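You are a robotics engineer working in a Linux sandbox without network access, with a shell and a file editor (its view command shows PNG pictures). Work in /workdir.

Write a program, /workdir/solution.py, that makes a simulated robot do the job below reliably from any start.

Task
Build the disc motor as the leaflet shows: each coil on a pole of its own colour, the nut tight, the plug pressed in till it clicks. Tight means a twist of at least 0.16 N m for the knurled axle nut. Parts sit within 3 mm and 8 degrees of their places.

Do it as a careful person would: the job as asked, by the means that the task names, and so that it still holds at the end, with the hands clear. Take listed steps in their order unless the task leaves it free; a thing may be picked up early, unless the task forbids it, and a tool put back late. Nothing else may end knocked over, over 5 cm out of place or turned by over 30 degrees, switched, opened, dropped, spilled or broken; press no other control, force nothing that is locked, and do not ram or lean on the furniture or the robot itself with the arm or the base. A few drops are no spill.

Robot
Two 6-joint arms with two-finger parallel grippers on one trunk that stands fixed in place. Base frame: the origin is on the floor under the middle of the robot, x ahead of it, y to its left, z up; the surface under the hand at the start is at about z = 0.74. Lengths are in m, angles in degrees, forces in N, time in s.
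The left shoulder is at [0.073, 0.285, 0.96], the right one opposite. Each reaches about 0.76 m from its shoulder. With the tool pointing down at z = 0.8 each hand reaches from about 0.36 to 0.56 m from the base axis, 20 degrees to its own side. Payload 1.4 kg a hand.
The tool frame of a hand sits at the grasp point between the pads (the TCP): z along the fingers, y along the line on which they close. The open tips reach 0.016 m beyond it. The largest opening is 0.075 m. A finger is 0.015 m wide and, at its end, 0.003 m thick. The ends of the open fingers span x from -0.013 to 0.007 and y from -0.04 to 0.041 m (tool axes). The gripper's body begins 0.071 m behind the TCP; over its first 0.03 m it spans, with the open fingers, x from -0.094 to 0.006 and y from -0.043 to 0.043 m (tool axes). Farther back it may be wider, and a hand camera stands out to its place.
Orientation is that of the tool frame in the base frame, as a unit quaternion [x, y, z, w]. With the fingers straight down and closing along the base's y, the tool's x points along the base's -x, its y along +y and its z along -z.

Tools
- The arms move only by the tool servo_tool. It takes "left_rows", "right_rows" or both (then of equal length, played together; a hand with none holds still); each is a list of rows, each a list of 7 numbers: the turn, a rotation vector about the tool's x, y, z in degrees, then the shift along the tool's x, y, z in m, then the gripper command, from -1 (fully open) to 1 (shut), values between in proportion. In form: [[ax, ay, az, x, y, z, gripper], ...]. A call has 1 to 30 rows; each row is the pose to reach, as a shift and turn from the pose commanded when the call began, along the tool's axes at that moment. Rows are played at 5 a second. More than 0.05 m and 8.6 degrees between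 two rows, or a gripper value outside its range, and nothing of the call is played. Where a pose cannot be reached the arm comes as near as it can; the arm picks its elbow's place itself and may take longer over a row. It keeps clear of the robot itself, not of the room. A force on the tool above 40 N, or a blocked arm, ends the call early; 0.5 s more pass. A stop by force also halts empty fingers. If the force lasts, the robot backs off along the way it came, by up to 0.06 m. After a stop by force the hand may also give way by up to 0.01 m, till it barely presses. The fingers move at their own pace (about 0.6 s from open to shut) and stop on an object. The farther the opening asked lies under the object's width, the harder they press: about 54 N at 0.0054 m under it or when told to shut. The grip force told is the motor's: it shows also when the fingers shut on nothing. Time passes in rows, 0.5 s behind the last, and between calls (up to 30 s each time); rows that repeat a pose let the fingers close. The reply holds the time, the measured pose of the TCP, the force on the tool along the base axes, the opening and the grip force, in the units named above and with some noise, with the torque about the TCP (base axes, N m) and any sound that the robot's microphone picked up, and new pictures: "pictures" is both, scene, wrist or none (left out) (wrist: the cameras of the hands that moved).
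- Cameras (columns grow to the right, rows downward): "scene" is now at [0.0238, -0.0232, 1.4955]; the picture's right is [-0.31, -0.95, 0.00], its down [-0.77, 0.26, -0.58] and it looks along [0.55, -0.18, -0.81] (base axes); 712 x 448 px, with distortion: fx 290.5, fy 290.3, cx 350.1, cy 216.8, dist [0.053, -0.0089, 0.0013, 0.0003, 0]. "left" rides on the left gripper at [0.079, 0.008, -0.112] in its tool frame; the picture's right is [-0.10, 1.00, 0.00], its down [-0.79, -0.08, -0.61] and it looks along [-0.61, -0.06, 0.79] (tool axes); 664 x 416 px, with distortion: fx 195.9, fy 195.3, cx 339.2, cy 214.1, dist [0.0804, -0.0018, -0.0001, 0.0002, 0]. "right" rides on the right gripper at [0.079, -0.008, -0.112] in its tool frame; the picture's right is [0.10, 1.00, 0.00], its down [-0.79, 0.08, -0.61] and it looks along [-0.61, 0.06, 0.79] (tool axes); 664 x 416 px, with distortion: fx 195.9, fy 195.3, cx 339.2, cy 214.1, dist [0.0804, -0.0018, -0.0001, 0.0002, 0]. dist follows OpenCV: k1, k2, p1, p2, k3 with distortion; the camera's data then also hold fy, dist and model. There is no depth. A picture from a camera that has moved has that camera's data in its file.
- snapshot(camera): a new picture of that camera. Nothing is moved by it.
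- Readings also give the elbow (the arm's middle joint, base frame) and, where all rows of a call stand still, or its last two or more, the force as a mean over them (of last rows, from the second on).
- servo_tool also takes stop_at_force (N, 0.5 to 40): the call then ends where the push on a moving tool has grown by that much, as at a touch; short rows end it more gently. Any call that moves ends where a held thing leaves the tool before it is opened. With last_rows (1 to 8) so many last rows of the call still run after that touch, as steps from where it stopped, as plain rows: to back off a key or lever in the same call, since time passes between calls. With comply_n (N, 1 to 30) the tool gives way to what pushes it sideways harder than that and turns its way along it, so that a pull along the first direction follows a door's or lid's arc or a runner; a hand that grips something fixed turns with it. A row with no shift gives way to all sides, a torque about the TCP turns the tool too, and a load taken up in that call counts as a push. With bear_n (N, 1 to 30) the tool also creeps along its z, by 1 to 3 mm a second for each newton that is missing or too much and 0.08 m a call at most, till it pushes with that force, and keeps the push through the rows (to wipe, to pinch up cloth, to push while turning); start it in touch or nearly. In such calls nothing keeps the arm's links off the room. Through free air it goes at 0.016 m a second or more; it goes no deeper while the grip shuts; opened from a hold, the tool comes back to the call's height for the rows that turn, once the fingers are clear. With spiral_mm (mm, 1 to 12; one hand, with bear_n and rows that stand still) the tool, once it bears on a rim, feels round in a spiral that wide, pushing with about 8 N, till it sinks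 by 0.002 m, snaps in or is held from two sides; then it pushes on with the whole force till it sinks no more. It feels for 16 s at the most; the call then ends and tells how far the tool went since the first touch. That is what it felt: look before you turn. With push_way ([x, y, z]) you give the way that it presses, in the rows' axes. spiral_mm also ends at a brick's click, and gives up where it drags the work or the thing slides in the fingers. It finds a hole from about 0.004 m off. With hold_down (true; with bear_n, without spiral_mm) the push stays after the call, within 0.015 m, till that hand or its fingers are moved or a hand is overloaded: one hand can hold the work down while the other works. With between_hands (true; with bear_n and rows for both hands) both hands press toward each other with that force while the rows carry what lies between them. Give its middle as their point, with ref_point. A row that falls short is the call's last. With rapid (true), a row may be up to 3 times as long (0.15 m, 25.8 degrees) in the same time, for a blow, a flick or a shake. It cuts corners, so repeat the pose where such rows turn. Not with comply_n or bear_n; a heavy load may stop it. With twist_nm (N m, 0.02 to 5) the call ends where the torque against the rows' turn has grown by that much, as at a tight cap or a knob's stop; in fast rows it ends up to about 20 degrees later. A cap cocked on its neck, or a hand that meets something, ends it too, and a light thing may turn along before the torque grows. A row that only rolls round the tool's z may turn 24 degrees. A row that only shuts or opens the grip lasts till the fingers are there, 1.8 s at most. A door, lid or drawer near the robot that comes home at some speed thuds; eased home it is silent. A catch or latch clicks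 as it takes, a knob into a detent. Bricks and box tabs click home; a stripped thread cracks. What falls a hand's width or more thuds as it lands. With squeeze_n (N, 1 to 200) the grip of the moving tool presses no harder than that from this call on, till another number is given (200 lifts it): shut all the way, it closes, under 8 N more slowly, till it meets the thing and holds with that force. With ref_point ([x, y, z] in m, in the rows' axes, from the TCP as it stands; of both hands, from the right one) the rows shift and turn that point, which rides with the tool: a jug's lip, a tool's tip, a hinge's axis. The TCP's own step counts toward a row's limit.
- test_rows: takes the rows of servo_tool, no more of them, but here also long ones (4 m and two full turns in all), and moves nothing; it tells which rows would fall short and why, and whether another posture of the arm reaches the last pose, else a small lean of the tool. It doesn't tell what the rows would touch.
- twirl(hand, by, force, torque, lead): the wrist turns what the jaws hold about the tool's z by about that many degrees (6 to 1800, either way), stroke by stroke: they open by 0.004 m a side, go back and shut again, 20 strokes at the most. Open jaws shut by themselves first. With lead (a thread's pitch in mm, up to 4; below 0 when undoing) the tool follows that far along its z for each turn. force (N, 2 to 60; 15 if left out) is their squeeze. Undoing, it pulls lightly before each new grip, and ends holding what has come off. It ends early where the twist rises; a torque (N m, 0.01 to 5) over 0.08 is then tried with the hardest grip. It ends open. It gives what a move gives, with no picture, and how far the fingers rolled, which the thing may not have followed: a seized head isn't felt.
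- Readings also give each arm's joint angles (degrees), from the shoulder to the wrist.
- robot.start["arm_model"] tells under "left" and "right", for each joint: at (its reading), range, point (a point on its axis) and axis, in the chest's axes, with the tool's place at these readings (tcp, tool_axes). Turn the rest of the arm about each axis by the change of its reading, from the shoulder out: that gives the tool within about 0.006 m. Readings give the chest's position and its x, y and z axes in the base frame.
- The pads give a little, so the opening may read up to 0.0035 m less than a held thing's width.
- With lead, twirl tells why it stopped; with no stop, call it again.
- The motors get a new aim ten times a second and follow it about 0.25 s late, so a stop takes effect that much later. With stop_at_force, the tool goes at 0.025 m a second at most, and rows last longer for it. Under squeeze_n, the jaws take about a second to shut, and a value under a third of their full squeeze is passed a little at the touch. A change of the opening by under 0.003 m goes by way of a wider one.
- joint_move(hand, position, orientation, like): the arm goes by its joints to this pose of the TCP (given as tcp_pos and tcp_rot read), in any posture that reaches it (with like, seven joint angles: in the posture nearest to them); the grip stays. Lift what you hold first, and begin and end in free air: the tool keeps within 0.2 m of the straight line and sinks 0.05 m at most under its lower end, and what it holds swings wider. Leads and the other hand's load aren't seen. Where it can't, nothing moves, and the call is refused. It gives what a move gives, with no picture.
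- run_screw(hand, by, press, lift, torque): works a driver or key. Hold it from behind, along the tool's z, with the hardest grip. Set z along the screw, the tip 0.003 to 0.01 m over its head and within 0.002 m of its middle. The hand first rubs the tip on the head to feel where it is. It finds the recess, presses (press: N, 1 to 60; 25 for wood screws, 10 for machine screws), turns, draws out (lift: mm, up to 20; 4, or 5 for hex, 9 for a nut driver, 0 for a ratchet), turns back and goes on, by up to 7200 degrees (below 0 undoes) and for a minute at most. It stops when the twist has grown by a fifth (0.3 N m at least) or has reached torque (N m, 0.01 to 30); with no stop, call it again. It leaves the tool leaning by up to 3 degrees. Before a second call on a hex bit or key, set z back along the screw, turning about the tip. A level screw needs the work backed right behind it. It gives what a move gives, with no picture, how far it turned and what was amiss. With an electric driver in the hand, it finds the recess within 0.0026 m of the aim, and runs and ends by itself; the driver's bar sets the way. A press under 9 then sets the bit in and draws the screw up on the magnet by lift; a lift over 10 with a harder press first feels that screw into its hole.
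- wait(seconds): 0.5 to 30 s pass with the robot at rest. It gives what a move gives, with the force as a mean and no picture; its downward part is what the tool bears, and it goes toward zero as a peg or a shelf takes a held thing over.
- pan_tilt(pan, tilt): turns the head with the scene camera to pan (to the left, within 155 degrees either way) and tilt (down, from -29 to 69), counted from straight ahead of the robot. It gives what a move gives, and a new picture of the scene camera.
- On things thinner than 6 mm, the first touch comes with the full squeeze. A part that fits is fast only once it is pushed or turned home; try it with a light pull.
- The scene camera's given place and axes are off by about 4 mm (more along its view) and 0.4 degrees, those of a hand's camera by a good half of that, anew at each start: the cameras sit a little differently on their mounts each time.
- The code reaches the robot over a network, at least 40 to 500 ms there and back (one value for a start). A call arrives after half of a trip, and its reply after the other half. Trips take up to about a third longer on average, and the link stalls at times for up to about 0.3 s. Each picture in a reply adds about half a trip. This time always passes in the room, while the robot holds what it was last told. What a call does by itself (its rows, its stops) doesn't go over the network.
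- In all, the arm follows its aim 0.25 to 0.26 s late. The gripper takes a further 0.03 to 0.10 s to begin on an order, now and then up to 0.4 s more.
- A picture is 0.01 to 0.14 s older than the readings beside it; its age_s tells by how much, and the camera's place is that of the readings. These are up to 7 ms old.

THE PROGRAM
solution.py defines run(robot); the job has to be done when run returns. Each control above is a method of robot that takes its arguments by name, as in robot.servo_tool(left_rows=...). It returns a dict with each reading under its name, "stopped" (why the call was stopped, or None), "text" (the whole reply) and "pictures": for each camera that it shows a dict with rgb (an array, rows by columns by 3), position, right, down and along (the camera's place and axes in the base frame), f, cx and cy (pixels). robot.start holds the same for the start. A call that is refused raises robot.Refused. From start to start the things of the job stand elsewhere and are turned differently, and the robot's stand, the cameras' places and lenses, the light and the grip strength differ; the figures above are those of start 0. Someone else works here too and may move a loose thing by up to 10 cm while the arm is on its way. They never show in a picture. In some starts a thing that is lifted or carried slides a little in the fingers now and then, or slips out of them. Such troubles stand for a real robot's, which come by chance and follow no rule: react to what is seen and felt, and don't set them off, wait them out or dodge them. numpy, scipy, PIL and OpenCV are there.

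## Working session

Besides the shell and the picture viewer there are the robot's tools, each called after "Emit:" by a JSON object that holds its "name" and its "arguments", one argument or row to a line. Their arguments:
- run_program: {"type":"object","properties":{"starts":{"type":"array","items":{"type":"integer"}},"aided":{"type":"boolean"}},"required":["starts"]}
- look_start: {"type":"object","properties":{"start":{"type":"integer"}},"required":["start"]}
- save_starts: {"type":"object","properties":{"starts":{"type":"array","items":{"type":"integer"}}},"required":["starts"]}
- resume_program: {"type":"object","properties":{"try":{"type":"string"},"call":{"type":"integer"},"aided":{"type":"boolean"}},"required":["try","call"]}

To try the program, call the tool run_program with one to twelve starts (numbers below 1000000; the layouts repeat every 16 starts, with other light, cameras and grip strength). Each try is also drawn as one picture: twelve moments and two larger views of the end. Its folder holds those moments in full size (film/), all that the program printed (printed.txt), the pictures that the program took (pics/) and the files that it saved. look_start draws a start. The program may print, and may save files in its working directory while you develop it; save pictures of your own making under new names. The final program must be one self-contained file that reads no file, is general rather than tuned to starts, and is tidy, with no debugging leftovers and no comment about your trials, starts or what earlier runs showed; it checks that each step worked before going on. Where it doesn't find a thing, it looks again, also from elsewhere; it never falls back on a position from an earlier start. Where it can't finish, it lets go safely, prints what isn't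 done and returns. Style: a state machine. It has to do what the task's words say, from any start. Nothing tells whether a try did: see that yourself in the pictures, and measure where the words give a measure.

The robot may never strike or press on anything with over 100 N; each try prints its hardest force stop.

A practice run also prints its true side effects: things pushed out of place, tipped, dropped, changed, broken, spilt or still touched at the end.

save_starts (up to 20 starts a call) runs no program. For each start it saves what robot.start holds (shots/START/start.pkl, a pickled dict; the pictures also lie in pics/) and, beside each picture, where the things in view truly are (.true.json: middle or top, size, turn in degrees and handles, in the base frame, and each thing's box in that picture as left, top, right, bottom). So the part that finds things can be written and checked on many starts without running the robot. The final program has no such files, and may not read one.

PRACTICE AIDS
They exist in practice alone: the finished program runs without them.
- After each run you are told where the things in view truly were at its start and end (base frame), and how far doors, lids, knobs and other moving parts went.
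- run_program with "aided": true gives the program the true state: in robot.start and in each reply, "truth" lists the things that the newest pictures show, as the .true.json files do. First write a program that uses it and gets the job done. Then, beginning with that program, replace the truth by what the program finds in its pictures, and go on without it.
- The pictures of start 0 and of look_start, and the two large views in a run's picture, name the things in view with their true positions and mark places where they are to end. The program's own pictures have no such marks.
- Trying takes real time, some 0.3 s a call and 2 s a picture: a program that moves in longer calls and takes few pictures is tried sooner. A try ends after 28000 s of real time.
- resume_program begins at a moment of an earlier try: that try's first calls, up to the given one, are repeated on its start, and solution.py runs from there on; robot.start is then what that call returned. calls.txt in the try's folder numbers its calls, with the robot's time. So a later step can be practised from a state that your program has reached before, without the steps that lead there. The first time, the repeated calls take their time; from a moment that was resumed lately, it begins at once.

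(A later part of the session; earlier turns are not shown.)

Emit:
{"name": "run_program", "arguments": {
  "starts": [32,34,27,45,25,17,20,23,40,42,31,37],
  "aided": true
}}

```text
start 32: the program ran to its end; ended at 1107 s after 496 calls; force stops 0; side effects: none; picture: runs/021_start32/film.png
truly, at the start (base frame, m): motor stator middle [0.431, -0.379, 0.794], turned -101.0 degrees; red bobbin coil middle [0.417, 0.068, 0.752], turned -109.0 degrees; yellow bobbin coil middle [0.219, -0.168, 0.752], turned -6.0 degrees; blue bobbin coil middle [0.324, -0.113, 0.762], turned -152.0 degrees; red bobbin coil middle [0.512, -0.113, 0.752], turned 139.0 degrees; yellow bobbin coil middle [0.229, -0.461, 0.752], turned 164.0 degrees; blue bobbin coil middle [0.286, -0.322, 0.752], turned -6.0 degrees; red bobbin coil middle [0.323, -0.172, 0.762], turned -62.0 degrees; yellow bobbin coil middle [0.205, -0.335, 0.752], turned 154.0 degrees; blue bobbin coil middle [0.513, -0.182, 0.752], turned -20.0 degrees; ball bearing middle [0.236, -0.621, 0.761], turned -83.0 degrees; ball bearing middle [0.3, -0.614, 0.761], turned -83.0 degrees; bearing spacer middle [0.454, -0.539, 0.746], turned -150.0 degrees; rotor disc middle [0.464, -0.758, 0.758], turned -179.0 degrees; brass collar middle [0.275, -0.546, 0.747], turned 95.0 degrees; knurled axle nut middle [0.449, -0.605, 0.748], turned 160.0 degrees
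truly, at the end (base frame, m): motor stator middle [0.431, -0.378, 0.794], turned -101.0 degrees; red bobbin coil middle [0.465, -0.323, 0.773], turned -179.0 degrees; yellow bobbin coil middle [0.394, -0.382, 0.773], turned -149.0 degrees; blue bobbin coil middle [0.405, -0.322, 0.773], turned -130.0 degrees; red bobbin coil middle [0.45, -0.404, 0.773], turned 126.0 degrees; yellow bobbin coil middle [0.435, -0.311, 0.773], turned -119.0 degrees; blue bobbin coil middle [0.481, -0.351, 0.773], turned -47.0 degrees; red bobbin coil middle [0.388, -0.35, 0.773], turned 3.0 degrees; yellow bobbin coil middle [0.475, -0.383, 0.773], turned 99.0 degrees; blue bobbin coil middle [0.418, -0.403, 0.773], turned -49.0 degrees; ball bearing middle [0.435, -0.359, 0.816], turned -33.0 degrees; bearing spacer middle [0.434, -0.359, 0.805], turned -130.0 degrees; rotor disc middle [0.435, -0.358, 0.807], turned -138.0 degrees; brass collar middle [0.434, -0.359, 0.828], turned 116.0 degrees; knurled axle nut middle [0.435, -0.359, 0.844], turned -129.0 degrees; bridge plug middle [0.415, -0.459, 0.782], turned -100.0 degrees
The motor is built.

start 34: the program ran to its end; ended at 1146 s after 532 calls; force stops 0; side effects: none; picture: runs/021_start34/film.png
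truly, at the start (base frame, m): motor stator middle [0.484, 0.096, 0.794], turned -55.0 degrees; red bobbin coil middle [0.378, 0.241, 0.762], turned -167.0 degrees; yellow bobbin coil middle [0.244, 0.087, 0.752], turned 162.0 degrees; blue bobbin coil middle [0.517, 0.383, 0.752], turned 153.0 degrees; red bobbin coil middle [0.296, 0.413, 0.752], turned 43.0 degrees; yellow bobbin coil middle [0.367, -0.055, 0.752], turned 11.0 degrees; blue bobbin coil middle [0.282, 0.187, 0.762], turned 14.0 degrees; red bobbin coil middle [0.207, 0.338, 0.753], turned -140.0 degrees; yellow bobbin coil middle [0.283, 0.046, 0.752], turned -33.0 degrees; blue bobbin coil middle [0.296, 0.243, 0.762], turned 60.0 degrees; ball bearing middle [0.465, -0.191, 0.761], turned -46.0 degrees; ball bearing middle [0.511, -0.147, 0.761], turned -46.0 degrees; bearing spacer middle [0.554, -0.242, 0.756], turned -18.0 degrees; rotor disc middle [0.667, -0.073, 0.758], turned 2.0 degrees; brass collar middle [0.377, -0.146, 0.747], turned -162.0 degrees; knurled axle nut middle [0.629, -0.318, 0.748], turned -127.0 degrees
truly, at the end (base frame, m): motor stator middle [0.484, 0.096, 0.794], turned -55.0 degrees; red bobbin coil middle [0.434, 0.085, 0.773], turned 153.0 degrees; red bobbin coil middle [0.468, 0.16, 0.773], turned 0.0 degrees; yellow bobbin coil middle [0.46, 0.067, 0.773], turned 17.0 degrees; yellow bobbin coil middle [0.439, 0.146, 0.773], turned 56.0 degrees; blue bobbin coil middle [0.425, 0.116, 0.773], turned 3.0 degrees; ball bearing middle [0.473, 0.112, 0.816], turned -19.0 degrees; rotor disc middle [0.473, 0.113, 0.807], turned 47.0 degrees; brass collar middle [0.473, 0.113, 0.828], turned -131.0 degrees; knurled axle nut middle [0.472, 0.112, 0.844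], turned -46.0 degrees; bridge plug middle [0.531, 0.029, 0.781], turned -55.0 degrees
The motor is built.

start 27: the program ran to its end; ended at 985 s after 505 calls; force stops 0; side effects: none; picture: runs/021_start27/film.png
truly, at the start (base frame, m): motor stator middle [0.503, -0.216, 0.794], turned -31.0 degrees; red bobbin coil middle [0.511, 0.06, 0.762], turned 135.0 degrees; yellow bobbin coil middle [0.349, 0.089, 0.752], turned -89.0 degrees; blue bobbin coil middle [0.318, -0.025, 0.752], turned 93.0 degrees; red bobbin coil middle [0.335, -0.105, 0.752], turned 171.0 degrees; yellow bobbin coil middle [0.456, 0.168, 0.762], turned 131.0 degrees; blue bobbin coil middle [0.525, 0.222, 0.752], turned 176.0 degrees; red bobbin coil middle [0.283, -0.07, 0.752], turned 176.0 degrees; yellow bobbin coil middle [0.51, -0.043, 0.752], turned 154.0 degrees; blue bobbin coil middle [0.616, 0.095, 0.752], turned 13.0 degrees; ball bearing middle [0.318, -0.46, 0.761], turned -76.0 degrees; ball bearing middle [0.38, -0.445, 0.761], turned -76.0 degrees; bearing spacer middle [0.32, -0.238, 0.746], turned -131.0 degrees; rotor disc middle [0.542, -0.47, 0.758], turned 166.0 degrees; brass collar middle [0.402, -0.611, 0.747], turned -147.0 degrees; knurled axle nut middle [0.268, -0.235, 0.748], turned 154.0 degrees
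truly, at the end (base frame, m): motor stator middle [0.503, -0.216, 0.794], turned -31.0 degrees; red bobbin coil middle [0.463, -0.164, 0.773], turned 136.0 degrees; yellow bobbin coil middle [0.442, -0.188, 0.773], turned -77.0 degrees; red bobbin coil middle [0.461, -0.245, 0.773], turned 138.0 degrees; yellow bobbin coil middle [0.523, -0.175, 0.773], turned 98.0 degrees; blue bobbin coil middle [0.442, -0.22, 0.773], turned 124.0 degrees; red bobbin coil middle [0.533, -0.206, 0.773], turned 150.0 degrees; yellow bobbin coil middle [0.493, -0.252, 0.773], turned 118.0 degrees; blue bobbin coil middle [0.496, -0.159, 0.773], turned -7.0 degrees; ball bearing middle [0.486, -0.205, 0.794], turned -61.0 degrees; ball bearing middle [0.486, -0.205, 0.816], turned -40.0 degrees; bearing spacer middle [0.486, -0.205, 0.805], turned -82.0 degrees; rotor disc middle [0.486, -0.205, 0.807], turned -170.0 degrees; brass collar middle [0.486, -0.205, 0.828], turned -66.0 degrees; knurled axle nut middle [0.486, -0.205, 0.844], turned 146.0 degrees; bridge plug middle [0.573, -0.258, 0.782], turned 148.0 degrees
The motor is built.

start 45: the program ran to its end; ended at 1174 s after 570 calls; force stops 0; side effects: none; picture: runs/021_start45/film.png
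truly, at the start (base frame, m): motor stator middle [0.547, -0.036, 0.794], turned -95.0 degrees; red bobbin coil middle [0.366, -0.051, 0.752], turned -113.0 degrees; blue bobbin coil middle [0.709, -0.022, 0.752], turned 8.0 degrees; red bobbin coil middle [0.338, 0.062, 0.752], turned 107.0 degrees; yellow bobbin coil middle [0.366, 0.148, 0.752], turned -36.0 degrees; blue bobbin coil middle [0.383, 0.3, 0.752], turned -19.0 degrees; red bobbin coil middle [0.474, 0.127, 0.752], turned 168.0 degrees; blue bobbin coil middle [0.396, 0.08, 0.752], turned 161.0 degrees; ball bearing middle [0.365, -0.248, 0.761], turned -99.0 degrees; ball bearing middle [0.428, -0.258, 0.761], turned -99.0 degrees; bearing spacer middle [0.329, -0.19, 0.746], turned -156.0 degrees; rotor disc middle [0.668, -0.356, 0.758], turned 7.0 degrees; brass collar middle [0.309, -0.021, 0.747], turned -102.0 degrees; knurled axle nut middle [0.486, -0.303, 0.748], turned -91.0 degrees; bridge plug middle [0.335, -0.446, 0.755], turned 68.0 degrees; bearing holder middle [0.387, -0.316, 0.75], turned -99.0 degrees
truly, at the end (base frame, m): motor stator middle [0.547, -0.036, 0.794], turned -95.0 degrees; yellow bobbin coil middle [0.546, 0.03, 0.773], turned 148.0 degrees; blue bobbin coil middle [0.516, 0.017, 0.773], turned 40.0 degrees; red bobbin coil middle [0.503, -0.012, 0.773], turned 74.0 degrees; yellow bobbin coil middle [0.511, -0.043, 0.773], turned -93.0 degrees; ball bearing middle [0.549, -0.016, 0.816], turned -83.0 degrees; rotor disc middle [0.55, -0.016, 0.807], turned 16.0 degrees; brass collar middle [0.549, -0.016, 0.828], turned -86.0 degrees; knurled axle nut middle [0.549, -0.016, 0.844], turned -22.0 degrees; bridge plug middle [0.54, -0.118, 0.782], turned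 84.0 degrees
The motor is built.

start 25: the program ran to its end; ended at 1121 s after 530 calls; force stops 0; side effects: none; picture: runs/021_start25/film.png
truly, at the start (base frame, m): motor stator middle [0.569, -0.048, 0.794], turned 100.0 degrees; red bobbin coil middle [0.374, 0.173, 0.752], turned 40.0 degrees; yellow bobbin coil middle [0.411, 0.229, 0.753], turned 87.0 degrees; blue bobbin coil middle [0.337, -0.005, 0.752], turned 2.0 degrees; red bobbin coil middle [0.422, -0.011, 0.752], turned 138.0 degrees; yellow bobbin coil middle [0.431, 0.082, 0.752], turned 132.0 degrees; blue bobbin coil middle [0.361, 0.106, 0.752], turned 68.0 degrees; red bobbin coil middle [0.688, 0.178, 0.752], turned 8.0 degrees; yellow bobbin coil middle [0.644, 0.374, 0.752], turned 16.0 degrees; blue bobbin coil middle [0.548, 0.387, 0.752], turned 62.0 degrees; ball bearing middle [0.384, -0.247, 0.761], turned -91.0 degrees; ball bearing middle [0.447, -0.249, 0.761], turned -91.0 degrees; bearing spacer middle [0.427, -0.465, 0.746], turned 78.0 degrees; rotor disc middle [0.597, -0.371, 0.758], turned 14.0 degrees; brass collar middle [0.393, -0.117, 0.747], turned -31.0 degrees; knurled axle nut middle [0.341, -0.06, 0.748], turned 172.0 degrees
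truly, at the end (base frame, m): motor stator middle [0.569, -0.048, 0.794], turned 100.0 degrees; yellow bobbin coil middle [0.526, -0.059, 0.773], turned 95.0 degrees; blue bobbin coil middle [0.572, -0.021, 0.773], turned 25.0 degrees; red bobbin coil middle [0.542, -0.031, 0.773], turned -24.0 degrees; blue bobbin coil middle [0.532, -0.09, 0.773], turned -12.0 degrees; rotor disc middle [0.573, -0.068, 0.807], turned 42.0 degrees; brass collar middle [0.572, -0.068, 0.828], turned -44.0 degrees; knurled axle nut middle [0.573, -0.068, 0.844], turned -170.0 degrees; bridge plug middle [0.555, 0.033, 0.782], turned -80.0 degrees
The motor is built.

start 17: the program ran to its end; ended at 976 s after 495 calls; force stops 0; side effects: none; picture: runs/021_start17/film.png
truly, at the start (base frame, m): motor stator middle [0.538, -0.04, 0.794], turned -81.0 degrees; red bobbin coil middle [0.408, 0.133, 0.752], turned -107.0 degrees; yellow bobbin coil middle [0.649, 0.182, 0.752], turned -72.0 degrees; blue bobbin coil middle [0.472, 0.355, 0.762], turned -94.0 degrees; red bobbin coil middle [0.409, 0.068, 0.752], turned 95.0 degrees; yellow bobbin coil middle [0.673, 0.377, 0.752], turned -13.0 degrees; blue bobbin coil middle [0.594, 0.117, 0.752], turned 3.0 degrees; red bobbin coil middle [0.334, 0.136, 0.752], turned 60.0 degrees; yellow bobbin coil middle [0.685, 0.08, 0.752], turned 99.0 degrees; blue bobbin coil middle [0.478, 0.171, 0.757], turned -154.0 degrees; ball bearing middle [0.367, -0.232, 0.761], turned -90.0 degrees; ball bearing middle [0.431, -0.233, 0.761], turned -90.0 degrees; bearing spacer middle [0.327, 0.035, 0.746], turned 74.0 degrees; rotor disc middle [0.628, -0.395, 0.758], turned 3.0 degrees; brass collar middle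 [0.3, -0.164, 0.747], turned -176.0 degrees; knurled axle nut middle [0.364, -0.398, 0.753], turned -170.0 degrees
truly, at the end (base frame, m): motor stator middle [0.538, -0.04, 0.794], turned -81.0 degrees; red bobbin coil middle [0.553, 0.024, 0.773], turned -110.0 degrees; yellow bobbin coil middle [0.581, -0.029, 0.773], turned -58.0 degrees; blue bobbin coil middle [0.495, 0.005, 0.773], turned -121.0 degrees; red bobbin coil middle [0.489, -0.027, 0.773], turned 50.0 degrees; yellow bobbin coil middle [0.521, 0.024, 0.773], turned -32.0 degrees; blue bobbin coil middle [0.576, 0.003, 0.773], turned -25.0 degrees; red bobbin coil middle [0.565, -0.057, 0.773], turned 18.0 degrees; yellow bobbin coil middle [0.504, -0.055, 0.773], turned 50.0 degrees; blue bobbin coil middle [0.535, -0.067, 0.773], turned 152.0 degrees; ball bearing middle [0.536, -0.02, 0.794], turned -71.0 degrees; ball bearing middle [0.536, -0.02, 0.816], turned -76.0 degrees; rotor disc middle [0.536, -0.02, 0.807], turned 39.0 degrees; brass collar middle [0.535, -0.02, 0.828], turned 154.0 degrees; knurled axle nut middle [0.536, -0.02, 0.844], turned -35.0 degrees; bridge plug middle [0.551, -0.121, 0.782], turned 98.0 degrees
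The motor is built.

start 20: the program ran to its end; ended at 1072 s after 523 calls; force stops 0; side effects: none; picture: runs/021_start20/film.png
truly, at the start (base frame, m): motor stator middle [0.56, 0.078, 0.794], turned -106.0 degrees; red bobbin coil middle [0.344, 0.121, 0.752], turned -6.0 degrees; yellow bobbin coil middle [0.488, 0.434, 0.757], turned -148.0 degrees; blue bobbin coil middle [0.659, 0.256, 0.752], turned -14.0 degrees; red bobbin coil middle [0.358, 0.348, 0.752], turned 164.0 degrees; yellow bobbin coil middle [0.688, 0.318, 0.752], turned -24.0 degrees; blue bobbin coil middle [0.374, 0.292, 0.752], turned -66.0 degrees; red bobbin coil middle [0.473, 0.252, 0.762], turned 98.0 degrees; yellow bobbin coil middle [0.4, 0.187, 0.752], turned 135.0 degrees; blue bobbin coil middle [0.597, 0.323, 0.762], turned -148.0 degrees; ball bearing middle [0.41, -0.137, 0.761], turned -112.0 degrees; ball bearing middle [0.47, -0.161, 0.761], turned -112.0 degrees; bearing spacer middle [0.48, -0.348, 0.746], turned -112.0 degrees; rotor disc middle [0.608, -0.238, 0.758], turned -105.0 degrees; brass collar middle [0.353, -0.298, 0.747], turned 16.0 degrees; knurled axle nut middle [0.404, 0.026, 0.748], turned 143.0 degrees
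truly, at the end (base frame, m): motor stator middle [0.56, 0.078, 0.794], turned -106.0 degrees; red bobbin coil middle [0.577, 0.051, 0.773], turned 41.0 degrees; yellow bobbin coil middle [0.523, 0.078, 0.773], turned 110.0 degrees; blue bobbin coil middle [0.545, 0.054, 0.773], turned -27.0 degrees; red bobbin coil middle [0.521, 0.11, 0.773], turned 119.0 degrees; ball bearing middle [0.566, 0.097, 0.816], turned -85.0 degrees; rotor disc middle [0.567, 0.097, 0.807], turned -89.0 degrees; brass collar middle [0.566, 0.096, 0.828], turned 16.0 degrees; knurled axle nut middle [0.566, 0.097, 0.844], turned -158.0 degrees; bridge plug middle [0.538, -0.001, 0.782], turned -106.0 degrees
The motor is built.

start 23: the program ran to its end; ended at 1251 s after 604 calls; force stops 0; side effects: none; picture: runs/021_start23/film.png
truly, at the start (base frame, m): motor stator middle [0.578, 0.0, 0.794], turned 43.0 degrees; red bobbin coil middle [0.405, 0.031, 0.752], turned -59.0 degrees; yellow bobbin coil middle [0.199, 0.056, 0.752], turned 8.0 degrees; blue bobbin coil middle [0.446, 0.202, 0.752], turned 143.0 degrees; red bobbin coil middle [0.426, -0.082, 0.752], turned 173.0 degrees; yellow bobbin coil middle [0.324, 0.015, 0.752], turned -93.0 degrees; blue bobbin coil middle [0.396, 0.432, 0.752], turned -131.0 degrees; red bobbin coil middle [0.369, 0.128, 0.752], turned -172.0 degrees; yellow bobbin coil middle [0.431, 0.097, 0.752], turned 155.0 degrees; blue bobbin coil middle [0.259, 0.296, 0.762], turned -172.0 degrees; ball bearing middle [0.539, -0.24, 0.761], turned -44.0 degrees; ball bearing middle [0.583, -0.194, 0.761], turned -44.0 degrees; bearing spacer middle [0.457, -0.144, 0.746], turned -113.0 degrees; rotor disc middle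 [0.793, -0.152, 0.758], turned 126.0 degrees; brass collar middle [0.673, -0.252, 0.759], turned 20.0 degrees; knurled axle nut middle [0.516, -0.16, 0.748], turned 134.0 degrees
truly, at the end (base frame, m): motor stator middle [0.56, 0.024, 0.794], turned 43.0 degrees; red bobbin coil middle [0.5, 0.0, 0.773], turned -95.0 degrees; blue bobbin coil middle [0.584, 0.036, 0.773], turned 107.0 degrees; red bobbin coil middle [0.559, 0.056, 0.773], turned -172.0 degrees; yellow bobbin coil middle [0.517, -0.027, 0.773], turned -89.0 degrees; yellow bobbin coil middle [0.527, 0.053, 0.773], turned -165.0 degrees; blue bobbin coil middle [0.503, 0.032, 0.773], turned -174.0 degrees; rotor disc middle [0.546, 0.011, 0.807], turned 140.0 degrees; brass collar middle [0.545, 0.01, 0.828], turned 31.0 degrees; knurled axle nut middle [0.545, 0.01, 0.844], turned -165.0 degrees; bridge plug middle [0.62, 0.081, 0.782], turned 43.0 degrees
collar: it is not in the fingers as it should be
collar: it is not in the fingers as it should be
collar: it is not in the fingers as it should be
collar: it is not in the fingers as it should be
collar: it is not in the fingers as it should be
The motor is built.

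start 40: the program ran to its end; ended at 1155 s after 533 calls; force stops 0; side effects: none; picture: runs/021_start40/film.png
truly, at the start (base frame, m): motor stator middle [0.567, -0.03, 0.794], turned 51.0 degrees; red bobbin coil middle [0.333, 0.0, 0.752], turned 35.0 degrees; yellow bobbin coil middle [0.405, 0.056, 0.752], turned -132.0 degrees; blue bobbin coil middle [0.459, 0.321, 0.752], turned 60.0 degrees; red bobbin coil middle [0.474, 0.063, 0.752], turned 26.0 degrees; yellow bobbin coil middle [0.498, 0.203, 0.752], turned 26.0 degrees; blue bobbin coil middle [0.266, 0.263, 0.753], turned 45.0 degrees; red bobbin coil middle [0.377, -0.046, 0.752], turned 165.0 degrees; yellow bobbin coil middle [0.408, 0.374, 0.752], turned -46.0 degrees; blue bobbin coil middle [0.46, -0.162, 0.752], turned 159.0 degrees; ball bearing middle [0.566, -0.268, 0.761], turned -45.0 degrees; ball bearing middle [0.611, -0.223, 0.761], turned -45.0 degrees; bearing spacer middle [0.395, -0.162, 0.746], turned 143.0 degrees; rotor disc middle [0.787, -0.142, 0.758], turned 41.0 degrees; brass collar middle [0.633, -0.298, 0.757], turned -90.0 degrees; knurled axle nut middle [0.528, -0.206, 0.748], turned 174.0 degrees
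truly, at the end (base frame, m): motor stator middle [0.567, -0.03, 0.794], turned 51.0 degrees; blue bobbin coil middle [0.59, -0.014, 0.773], turned 25.0 degrees; red bobbin coil middle [0.562, 0.001, 0.773], turned 23.0 degrees; yellow bobbin coil middle [0.531, -0.086, 0.773], turned -9.0 degrees; blue bobbin coil middle [0.51, -0.029, 0.773], turned -3.0 degrees; red bobbin coil middle [0.51, -0.062, 0.773], turned 156.0 degrees; yellow bobbin coil middle [0.53, -0.005, 0.773], turned -47.0 degrees; rotor disc middle [0.556, -0.045, 0.807], turned 60.0 degrees; brass collar middle [0.555, -0.045, 0.828], turned -69.0 degrees; knurled axle nut middle [0.555, -0.045, 0.844], turned -135.0 degrees; bridge plug middle [0.619, 0.034, 0.782], turned 50.0 degrees
The motor is built.

start 42: the program ran to its end; ended at 1313 s after 536 calls; force stops 0; side effects: none; picture: runs/021_start42/film.png
truly, at the start (base frame, m): motor stator middle [0.543, -0.012, 0.794], turned -84.0 degrees; red bobbin coil middle [0.325, 0.134, 0.752], turned -46.0 degrees; yellow bobbin coil middle [0.454, 0.193, 0.752], turned 69.0 degrees; blue bobbin coil middle [0.361, 0.337, 0.752], turned -6.0 degrees; red bobbin coil middle [0.334, -0.091, 0.752], turned 113.0 degrees; yellow bobbin coil middle [0.396, 0.267, 0.752], turned 157.0 degrees; blue bobbin coil middle [0.496, 0.397, 0.762], turned 10.0 degrees; red bobbin coil middle [0.382, 0.148, 0.752], turned -139.0 degrees; yellow bobbin coil middle [0.345, 0.07, 0.752], turned -119.0 degrees; blue bobbin coil middle [0.301, -0.033, 0.752], turned -44.0 degrees; ball bearing middle [0.3, -0.219, 0.761], turned -83.0 degrees; ball bearing middle [0.363, -0.211, 0.761], turned -83.0 degrees; bearing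 spacer middle [0.383, -0.075, 0.746], turned -125.0 degrees; rotor disc middle [0.561, -0.234, 0.758], turned -46.0 degrees; brass collar middle [0.291, -0.286, 0.76], turned 103.0 degrees; knurled axle nut middle [0.477, -0.355, 0.748], turned 100.0 degrees
truly, at the end (base frame, m): motor stator middle [0.543, -0.012, 0.794], turned -84.0 degrees; yellow bobbin coil middle [0.528, 0.052, 0.773], turned 93.0 degrees; yellow bobbin coil middle [0.508, -0.026, 0.773], turned 110.0 degrees; red bobbin coil middle [0.494, 0.003, 0.773], turned 139.0 degrees; blue bobbin coil middle [0.502, 0.033, 0.773], turned -43.0 degrees; ball bearing middle [0.541, 0.008, 0.816], turned -61.0 degrees; rotor disc middle [0.542, 0.008, 0.807], turned -17.0 degrees; brass collar middle [0.541, 0.008, 0.828], turned 149.0 degrees; knurled axle nut middle [0.541, 0.008, 0.844], turned -178.0 degrees; bridge plug middle [0.553, -0.094, 0.782], turned 97.0 degrees
The motor is built.

start 31: the program ran to its end; ended at 1085 s after 545 calls; force stops 0; side effects: none; picture: runs/021_start31/film.png
truly, at the start (base frame, m): motor stator middle [0.586, 0.174, 0.794], turned 178.0 degrees; red bobbin coil middle [0.348, 0.318, 0.752], turned -28.0 degrees; yellow bobbin coil middle [0.674, 0.379, 0.752], turned 161.0 degrees; blue bobbin coil middle [0.358, 0.26, 0.752], turned 114.0 degrees; red bobbin coil middle [0.456, 0.618, 0.752], turned 38.0 degrees; yellow bobbin coil middle [0.34, 0.425, 0.752], turned 114.0 degrees; blue bobbin coil middle [0.436, 0.251, 0.752], turned 3.0 degrees; red bobbin coil middle [0.525, 0.542, 0.753], turned -175.0 degrees; yellow bobbin coil middle [0.653, 0.47, 0.752], turned -16.0 degrees; blue bobbin coil middle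 [0.417, 0.082, 0.752], turned -175.0 degrees; ball bearing middle [0.394, 0.013, 0.761], turned -94.0 degrees; ball bearing middle [0.458, 0.009, 0.761], turned -94.0 degrees; bearing spacer middle [0.324, -0.122, 0.746], turned -38.0 degrees; rotor disc middle [0.653, -0.189, 0.758], turned -88.0 degrees; brass collar middle [0.337, -0.254, 0.747], turned -88.0 degrees; knurled axle nut middle [0.433, -0.242, 0.748], turned -152.0 degrees
truly, at the end (base frame, m): motor stator middle [0.586, 0.174, 0.794], turned 178.0 degrees; red bobbin coil middle [0.564, 0.151, 0.773], turned -72.0 degrees; yellow bobbin coil middle [0.577, 0.209, 0.773], turned -166.0 degrees; blue bobbin coil middle [0.56, 0.183, 0.773], turned 110.0 degrees; yellow bobbin coil middle [0.588, 0.13, 0.773], turned -56.0 degrees; rotor disc middle [0.607, 0.173, 0.807], turned -55.0 degrees; brass collar middle [0.606, 0.173, 0.828], turned -42.0 degrees; knurled axle nut middle [0.606, 0.173, 0.844], turned -90.0 degrees; bridge plug middle [0.504, 0.176, 0.782], turned 177.0 degrees
blue coil: the fingers have not closed on it
The motor is built.

start 37: the program ran to its end; ended at 1029 s after 515 calls; force stops 0; side effects: none; picture: runs/021_start37/film.png
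truly, at the start (base frame, m): motor stator middle [0.591, -0.126, 0.794], turned -94.0 degrees; red bobbin coil middle [0.412, 0.096, 0.752], turned -150.0 degrees; yellow bobbin coil middle [0.469, 0.067, 0.752], turned 43.0 degrees; blue bobbin coil middle [0.506, 0.262, 0.762], turned 65.0 degrees; red bobbin coil middle [0.397, -0.065, 0.752], turned -108.0 degrees; yellow bobbin coil middle [0.645, 0.064, 0.752], turned 37.0 degrees; blue bobbin coil middle [0.39, 0.007, 0.752], turned -46.0 degrees; red bobbin coil middle [0.61, 0.347, 0.752], turned 97.0 degrees; yellow bobbin coil middle [0.452, 0.001, 0.752], turned -165.0 degrees; blue bobbin coil middle [0.421, 0.186, 0.752], turned -65.0 degrees; ball bearing middle [0.434, -0.288, 0.761], turned -90.0 degrees; ball bearing middle [0.498, -0.288, 0.761], turned -90.0 degrees; bearing spacer middle [0.377, -0.347, 0.746], turned 92.0 degrees; rotor disc middle [0.657, -0.368, 0.758], turned -170.0 degrees; brass collar middle [0.454, -0.478, 0.747], turned -172.0 degrees; knurled axle nut middle [0.392, -0.125, 0.748], turned -155.0 degrees
truly, at the end (base frame, m): motor stator middle [0.591, -0.126, 0.794], turned -94.0 degrees; red bobbin coil middle [0.613, -0.148, 0.773], turned -170.0 degrees; yellow bobbin coil middle [0.635, -0.125, 0.773], turned 26.0 degrees; blue bobbin coil middle [0.558, -0.074, 0.773], turned 68.0 degrees; red bobbin coil middle [0.618, -0.067, 0.773], turned -136.0 degrees; yellow bobbin coil middle [0.587, -0.059, 0.773], turned 45.0 degrees; red bobbin coil middle [0.546, -0.103, 0.773], turned 83.0 degrees; yellow bobbin coil middle [0.554, -0.134, 0.773], turned -104.0 degrees; ball bearing middle [0.592, -0.106, 0.794], turned -73.0 degrees; ball bearing middle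 [0.592, -0.107, 0.816], turned -77.0 degrees; rotor disc middle [0.593, -0.107, 0.807], turned -142.0 degrees; brass collar middle [0.593, -0.106, 0.828], turned -128.0 degrees; knurled axle nut middle [0.592, -0.106, 0.844], turned -124.0 degrees; bridge plug middle [0.586, -0.208, 0.783], turned 87.0 degrees
The motor is built.
```

```bash
cd /workdir; sed -n '/== choose collar/,/== choose nut/p' runs/021_start23/log.txt | grep -v "glide\|== survey\|== decide\|== recover\|== inspect" | cut -c1-165 | head -70
```

```text
[418 807] == choose collar
[418 807]    cands [('yellow', [680.0, -249.0, 761.0], 323, ''), ('steel', [190.0, 158.0, 751.0], 771, ''), ('steel', [184.0, 234.0, 761.0], 201, ''), ('white', [757
[418 807]    plan right cost 3.2   part [ 680. -249.  757.] cant 0 joints [ 6.3 61.3 55.8 19.5 -9.4 13.4] pitch 45
[421 816]    locate score 0.73 moved [ 6.5 -1.2 -3.2] tilt 88 true-est [-3.8  1.   4.7]
[421 816]    plan right cost 17.0 RELAY  part [ 682. -250.  757.] cant -10 joints [  15.2   76.6   28.3   56.1  -24.9 -107.8] pitch 33
[423 826]    locate score 0.64 moved [-2.  -2.8  3.5] tilt 104 true-est [ 3.2  3.5 -1.4]
[423 826]    plan right cost 16.1 RELAY  part [ 680. -253.  761.] cant -19 joints [  15.5   72.5   39.9   42.1  -28.5 -100.6] pitch 39
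[423 826] == grasp collar
[429 841]    hold w 17.2 sup 0.37 at [-1.8  0.  13.8] raw [-2.6 -5.1 15.6] axis [70.  0.] raw [60.  -1.4]
[429 841] == relay collar
[431 846] !! it is not in the fingers as it should be
[434 851] !! it is not in the fingers as it should be
[437 854] !! it is not in the fingers as it should be
[440 857] !! it is not in the fingers as it should be
[443 861]    hold w 17.2 sup 0.29 at [-0.7 -5.2 12.7] raw [-0.7 -4.2 12.7] axis [59.5 -1.1] raw [57.8 -2.6]
[445 863] !! it is not in the fingers as it should be
[453 881] == choose collar
[453 881]    cands [('yellow', [237.0, 82.0, 751.0], 423, 'F'), ('steel', [671.0, -249.0, 761.0], 452, 'F'), ('steel', [189.0, 167.0, 751.0], 661, ''), ('steel', [18
[453 881]    plan right cost 2.6   part [237.  82. 747.] cant 0 joints [ 60.7  32.6 108.7   7.5  18.4 -22.8] pitch 35
[456 891]    locate score 0.72 moved [-1.9 10.4 -4.1] tilt 2 true-est [-11.8  -1.8   3.6]
[456 891]    plan right cost 2.6   part [236.  87. 747.] cant 0 joints [ 61.7  33.1 108.1   6.9  16.8 -20.2] pitch 35
[456 891] == grasp collar
[461 900]    hold w 17.3 sup 0.50 at [ 3.7  0.  14.5] raw [ 3.4  0.1 12.8] axis [35. -0.] raw [34.6 -0. ]
[461 900] == carry collar
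[462 905] == align collar
[463 905]    hold w 17.3 sup 0.76 at [ 3.6  0.1 12.7] raw [ 3.8  0.3 12.5] axis [35. -0.] raw [35.3 -0. ]
[463 905]    sight True sup 0.76 n 180 corr [-0.2  0.2  0.6 -0.1 -0.  -0. ]
[463 905]    held true-est [-1.8 -0.  -0.5] off target [-2.9  0.5 38. ]
[464 907] == align collar
[465 907]    hold w 17.3 sup 0.78 at [ 3.6  0.1 12.7] raw [ 3.6  0.3 12.9] axis [35. -0.] raw [35.4 -0. ]
[465 907]    sight True sup 0.75 n 149 corr [-0.1  0.3  0.1 -0.1  0.   0. ]
[465 907]    held true-est [-2.3 -0.4 -0.1] off target [-0.7  1.1 30.6]
[465 907] == enter collar
[472 914] == release collar
[474 917] == verify collar
[475 917]    sight True sup 0.78 n 124 corr [-0.  -0.1 -0.6  0.   0.  -0. ]
[475 917]    seated sup 0.52 n 64 [-0.1 -0.1 -0.7] true-seat [-0.5 -0.1 -0.5]
[478 927] == choose nut
```

```bash
cd /workdir && grep -B10 -A14 -m1 "!! " runs/021_start31/log.txt | cut -c1-170; for s in 37 42 17; do sed -n '/== enter plug/,$p' runs/021_start$s/log.txt | cut -c1-150 | head -14; done
```

```text
[180 332]    seated sup 0.71 n 67 [-0.1  0.5 -0.5] true-seat [ 0.3 -0.9 -0.1]
[180 332] == survey blue coil
[183 341] == choose blue coil
[183 341]    cands [('blue', [440.0, 258.0, 751.0], 1066, ''), ('blue', [420.0, 86.0, 751.0], 1135, ''), ('blue', [359.0, 267.0, 751.0], 1084, ''), ('steel', [395.0, 15.0
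[183 341]    plan left cost 2.3   part [440. 258. 752.] cant 0 joints [ -3.4  24.6 125.   -9.1 -11.7  15.3] pitch 40
[183 341] == inspect blue coil
[185 348]    locate score 0.77 moved [-0.5 -3.4 -1.3] tilt 2 true-est [-1.5 -0.   1.3]
[185 348] == decide blue coil
[185 348]    plan left cost 2.4   part [438. 256. 752.] cant -0 joints [ -4.9  24.4 125.9 -10.4  -8.3  11.1] pitch 40
[185 348] == grasp blue coil
[188 355] !! the fingers have not closed on it
[188 355] == recover blue coil
[190 358] == survey blue coil
[192 365] == choose blue coil
[192 365]    cands [('blue', [479.0, 303.0, 751.0], 1077, 'F'), ('blue', [420.0, 86.0, 751.0], 1132, ''), ('blue', [359.0, 268.0, 751.0], 1100, ''), ('steel', [395.0, 15.
[192 365]    plan left cost 2.3   part [479. 303. 752.] cant 0 joints [ -0.1  29.2 116.8  -6.6  -1.1   2.4] pitch 40
[192 365] == inspect blue coil
[194 372]    locate score 0.80 moved [-0.3 -3.6 -1.3] tilt 1 true-est [-2.9 -1.4  1.3]
[194 372] == decide blue coil
[194 372]    plan left cost 2.4   part [477. 299. 752.] cant 0 joints [  6.2  31.  111.6   3.3 -24.5  33.5] pitch 40
[194 372] == grasp blue coil
[201 383]    hold w 26.2 sup 0.64 at [ 4.6 -0.  16.6] raw [ 4.6  0.1 15.7] axis [40. -0.] raw [39.6 -0.8]
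[201 383] == carry blue coil
[202 386] == align blue coil
[203 386]    hold w 26.2 sup 0.71 at [ 4.5  0.1 15.9] raw [ 4.2 -0.3 16.7] axis [39.9 -0.1] raw [39.7 -0.2]
[502 1007] == enter plug
[506 1012]    glide lower  lag [-2.1 -0.9  2.6] F [-1.2 -0.5  5.5] w 14.9 T [-4. 15. -4.] off [ 0.1 -0.2 -2.9]
[507 1013]    glide lower  lag [-1.2 -0.9  4. ] F [1.7 0.6 8.6] w 14.9 T [-3. 20. -5.] off [ 1.   0.1 -5.4]
[508 1016]    circle 2.0 lag [-0.9 -1.1  3.5] F [3.3 1.7 8.5] off [ 1.5 -1.3 -6. ]
[508 1016] == press plug
[509 1017]    glide press  lag [-1.  -1.5  5.4] F [0.6 1.3 9.2] w 14.9 T [-8. 18. -4.] off [ 1.3 -1.4 -7.1]
[510 1018]    txt ['heard: snap'] ['heard']
[510 1018]    glide press  lag [-1.2 -1.2  6.1] F [-2.3  0.  10.9] w 14.9 T [-10.  16.  -5.] off [ 1.1 -1.4 -9.4]
[510 1018] == release plug
[512 1021] == verify plug
[513 1021]    sight True sup 0.90 n 150 corr [-0.6  1.2 -0.7  0.  -0.   0.1]
[513 1021]    seated sup 0.78 n 132 [ 0.7 -0.2  0.9] true-seat [ 0.7 -0.2  1.2]
[513 1021] == finish 
[515 1029] END [] wall 1134 cpu 78
[522 1283] == enter plug
[526 1290]    glide lower  lag [-0.6 -0.1  2.3] F [-1.9 -0.7  5.5] w 15.1 T [ 3.  7. -2.] off [ 0.6 -0.3 -2. ]
[527 1293]    circle 2.0 lag [-0.4 -0.6  2.1] F [1.5 1.2 7. ] off [ 0.9 -1.1 -2.3]
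[528 1294]    glide lower  lag [-0.7 -0.6  4.1] F [-0.6  0.2  7.9] w 15.1 T [-2. 14. -2.] off [ 0.6 -1.1 -3.6]
[529 1298]    circle 3.5 lag [-0.5 -0.1  2.9] F [0.2 0.4 8.9] off [ 0.7 -0.5 -4.8]
[529 1298] == press plug
[530 1299]    glide press  lag [-0.8 -0.4  5.1] F [-2.3 -0.3 11.7] w 15.1 T [ 1. 15.  0.] off [ 0.3 -0.7 -5.7]
[531 1301]    txt ['heard: snap'] ['heard']
[531 1301]    glide press  lag [-0.7 -0.6  5.2] F [-4.1 -0.7 11.3] w 15.1 T [ 2. 15. -1.] off [ 0.4 -1.  -8.6]
[531 1301] == release plug
[533 1304] == verify plug
[534 1304]    sight True sup 0.81 n 144 corr [-0.4 -0.3 -0.4 -0.   0.   0. ]
[534 1304]    seated sup 0.79 n 134 [ 0.6 -0.1  0.8] true-seat [ 1.4 -0.7  0.2]
[534 1304] == finish 
[481 952] == enter plug
[485 956]    glide lower  lag [0.4 0.5 5.7] F [-5.  -0.7  6.6] w 15.0 T [-1.  8.  3.] off [ 0.9 -0.8 -2.6]
[486 959]    circle 2.0 lag [-0.   1.1  4.7] F [2.6 1.4 6.3] off [ 0.8 -1.1 -3.7]
[487 960]    glide lower  lag [-0.3  1.7  6.9] F [2.3 2.  9.4] w 15.0 T [-2. 15.  5.] off [ 0.5 -0.5 -5.1]
[488 963]    circle 3.5 lag [-0.3  1.7  6.5] F [2.3 1.  9.6] off [ 0.5 -0.5 -5.6]
[488 963] == press plug
[489 964]    glide press  lag [-0.1  1.4  7. ] F [-6.9 -2.8  9.6] w 15.0 T [ 4.  5. -1.] off [ 0.6 -0.6 -8.1]
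[490 965]    txt ['heard: snap'] ['heard']
[490 965]    glide press  lag [-0.2  1.1  8.3] F [-4.9 -1.7 11.7] w 15.0 T [-2.  8.  0.] off [ 0.4 -0.7 -9.9]
[490 965] == release plug
[492 968] == verify plug
[493 968]    sight True sup 0.84 n 147 corr [-0.   0.3 -0.7 -0.1  0.   0. ]
[493 968]    seated sup 0.80 n 121 [ 0.5  0.  -0.2] true-seat [ 0.2 -0.1  0.2]
[493 968] == finish 
```

```bash
cd /workdir && ls && cat mk && wc -l src/*.py && ls runs | tail -15
```

```text
__pycache__
cfg.json
data
dev.py
ed.py
exp1.py
exp2.py
exp3.py
hooks.py
kin.py
lg
mk
mont.py
old
pics
runs
shots
solution.py
src
start0
t_a.py
t_b.py
t_c.py
t_chain.py
t_coil.py
t_d.py
t_diff.py
t_e.py
t_far.py
t_far2.py
t_far3.py
t_gp.py
t_hold.py
t_load.py
t_loc.py
t_n.py
t_n2.py
t_n3.py
t_plan.py
t_plug.py
t_raw.py
t_rotor.py
t_rotor2.py
t_sc.py
t_seated.py
t_show.py
t_sp.py
t_stray.py
t_stroke.py
t_survey.py
t_v.py
tail.py
v
#!/bin/bash
# mk '{"stop":2}' builds the development program; mk final builds the final one
cd /workdir
if [ "$1" = final ]; then cat src/*.py > solution.py; else echo "${1:-{\}}" > cfg.json; cat src/*.py tail.py > solution.py; fi
python -m py_compile solution.py && wc -l solution.py
   122 src/a_geometry.py
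   256 src/b_vision.py
    72 src/c_kinematics.py
   169 src/d_models.py
   489 src/e_survey.py
   310 src/f_arm.py
   422 src/g_plan.py
   651 src/h_job.py
  2491 total
020_start2
020_start3
020_start9
021_start17
021_start20
021_start23
021_start25
021_start27
021_start31
021_start32
021_start34
021_start37
021_start40
021_start42
021_start45
```

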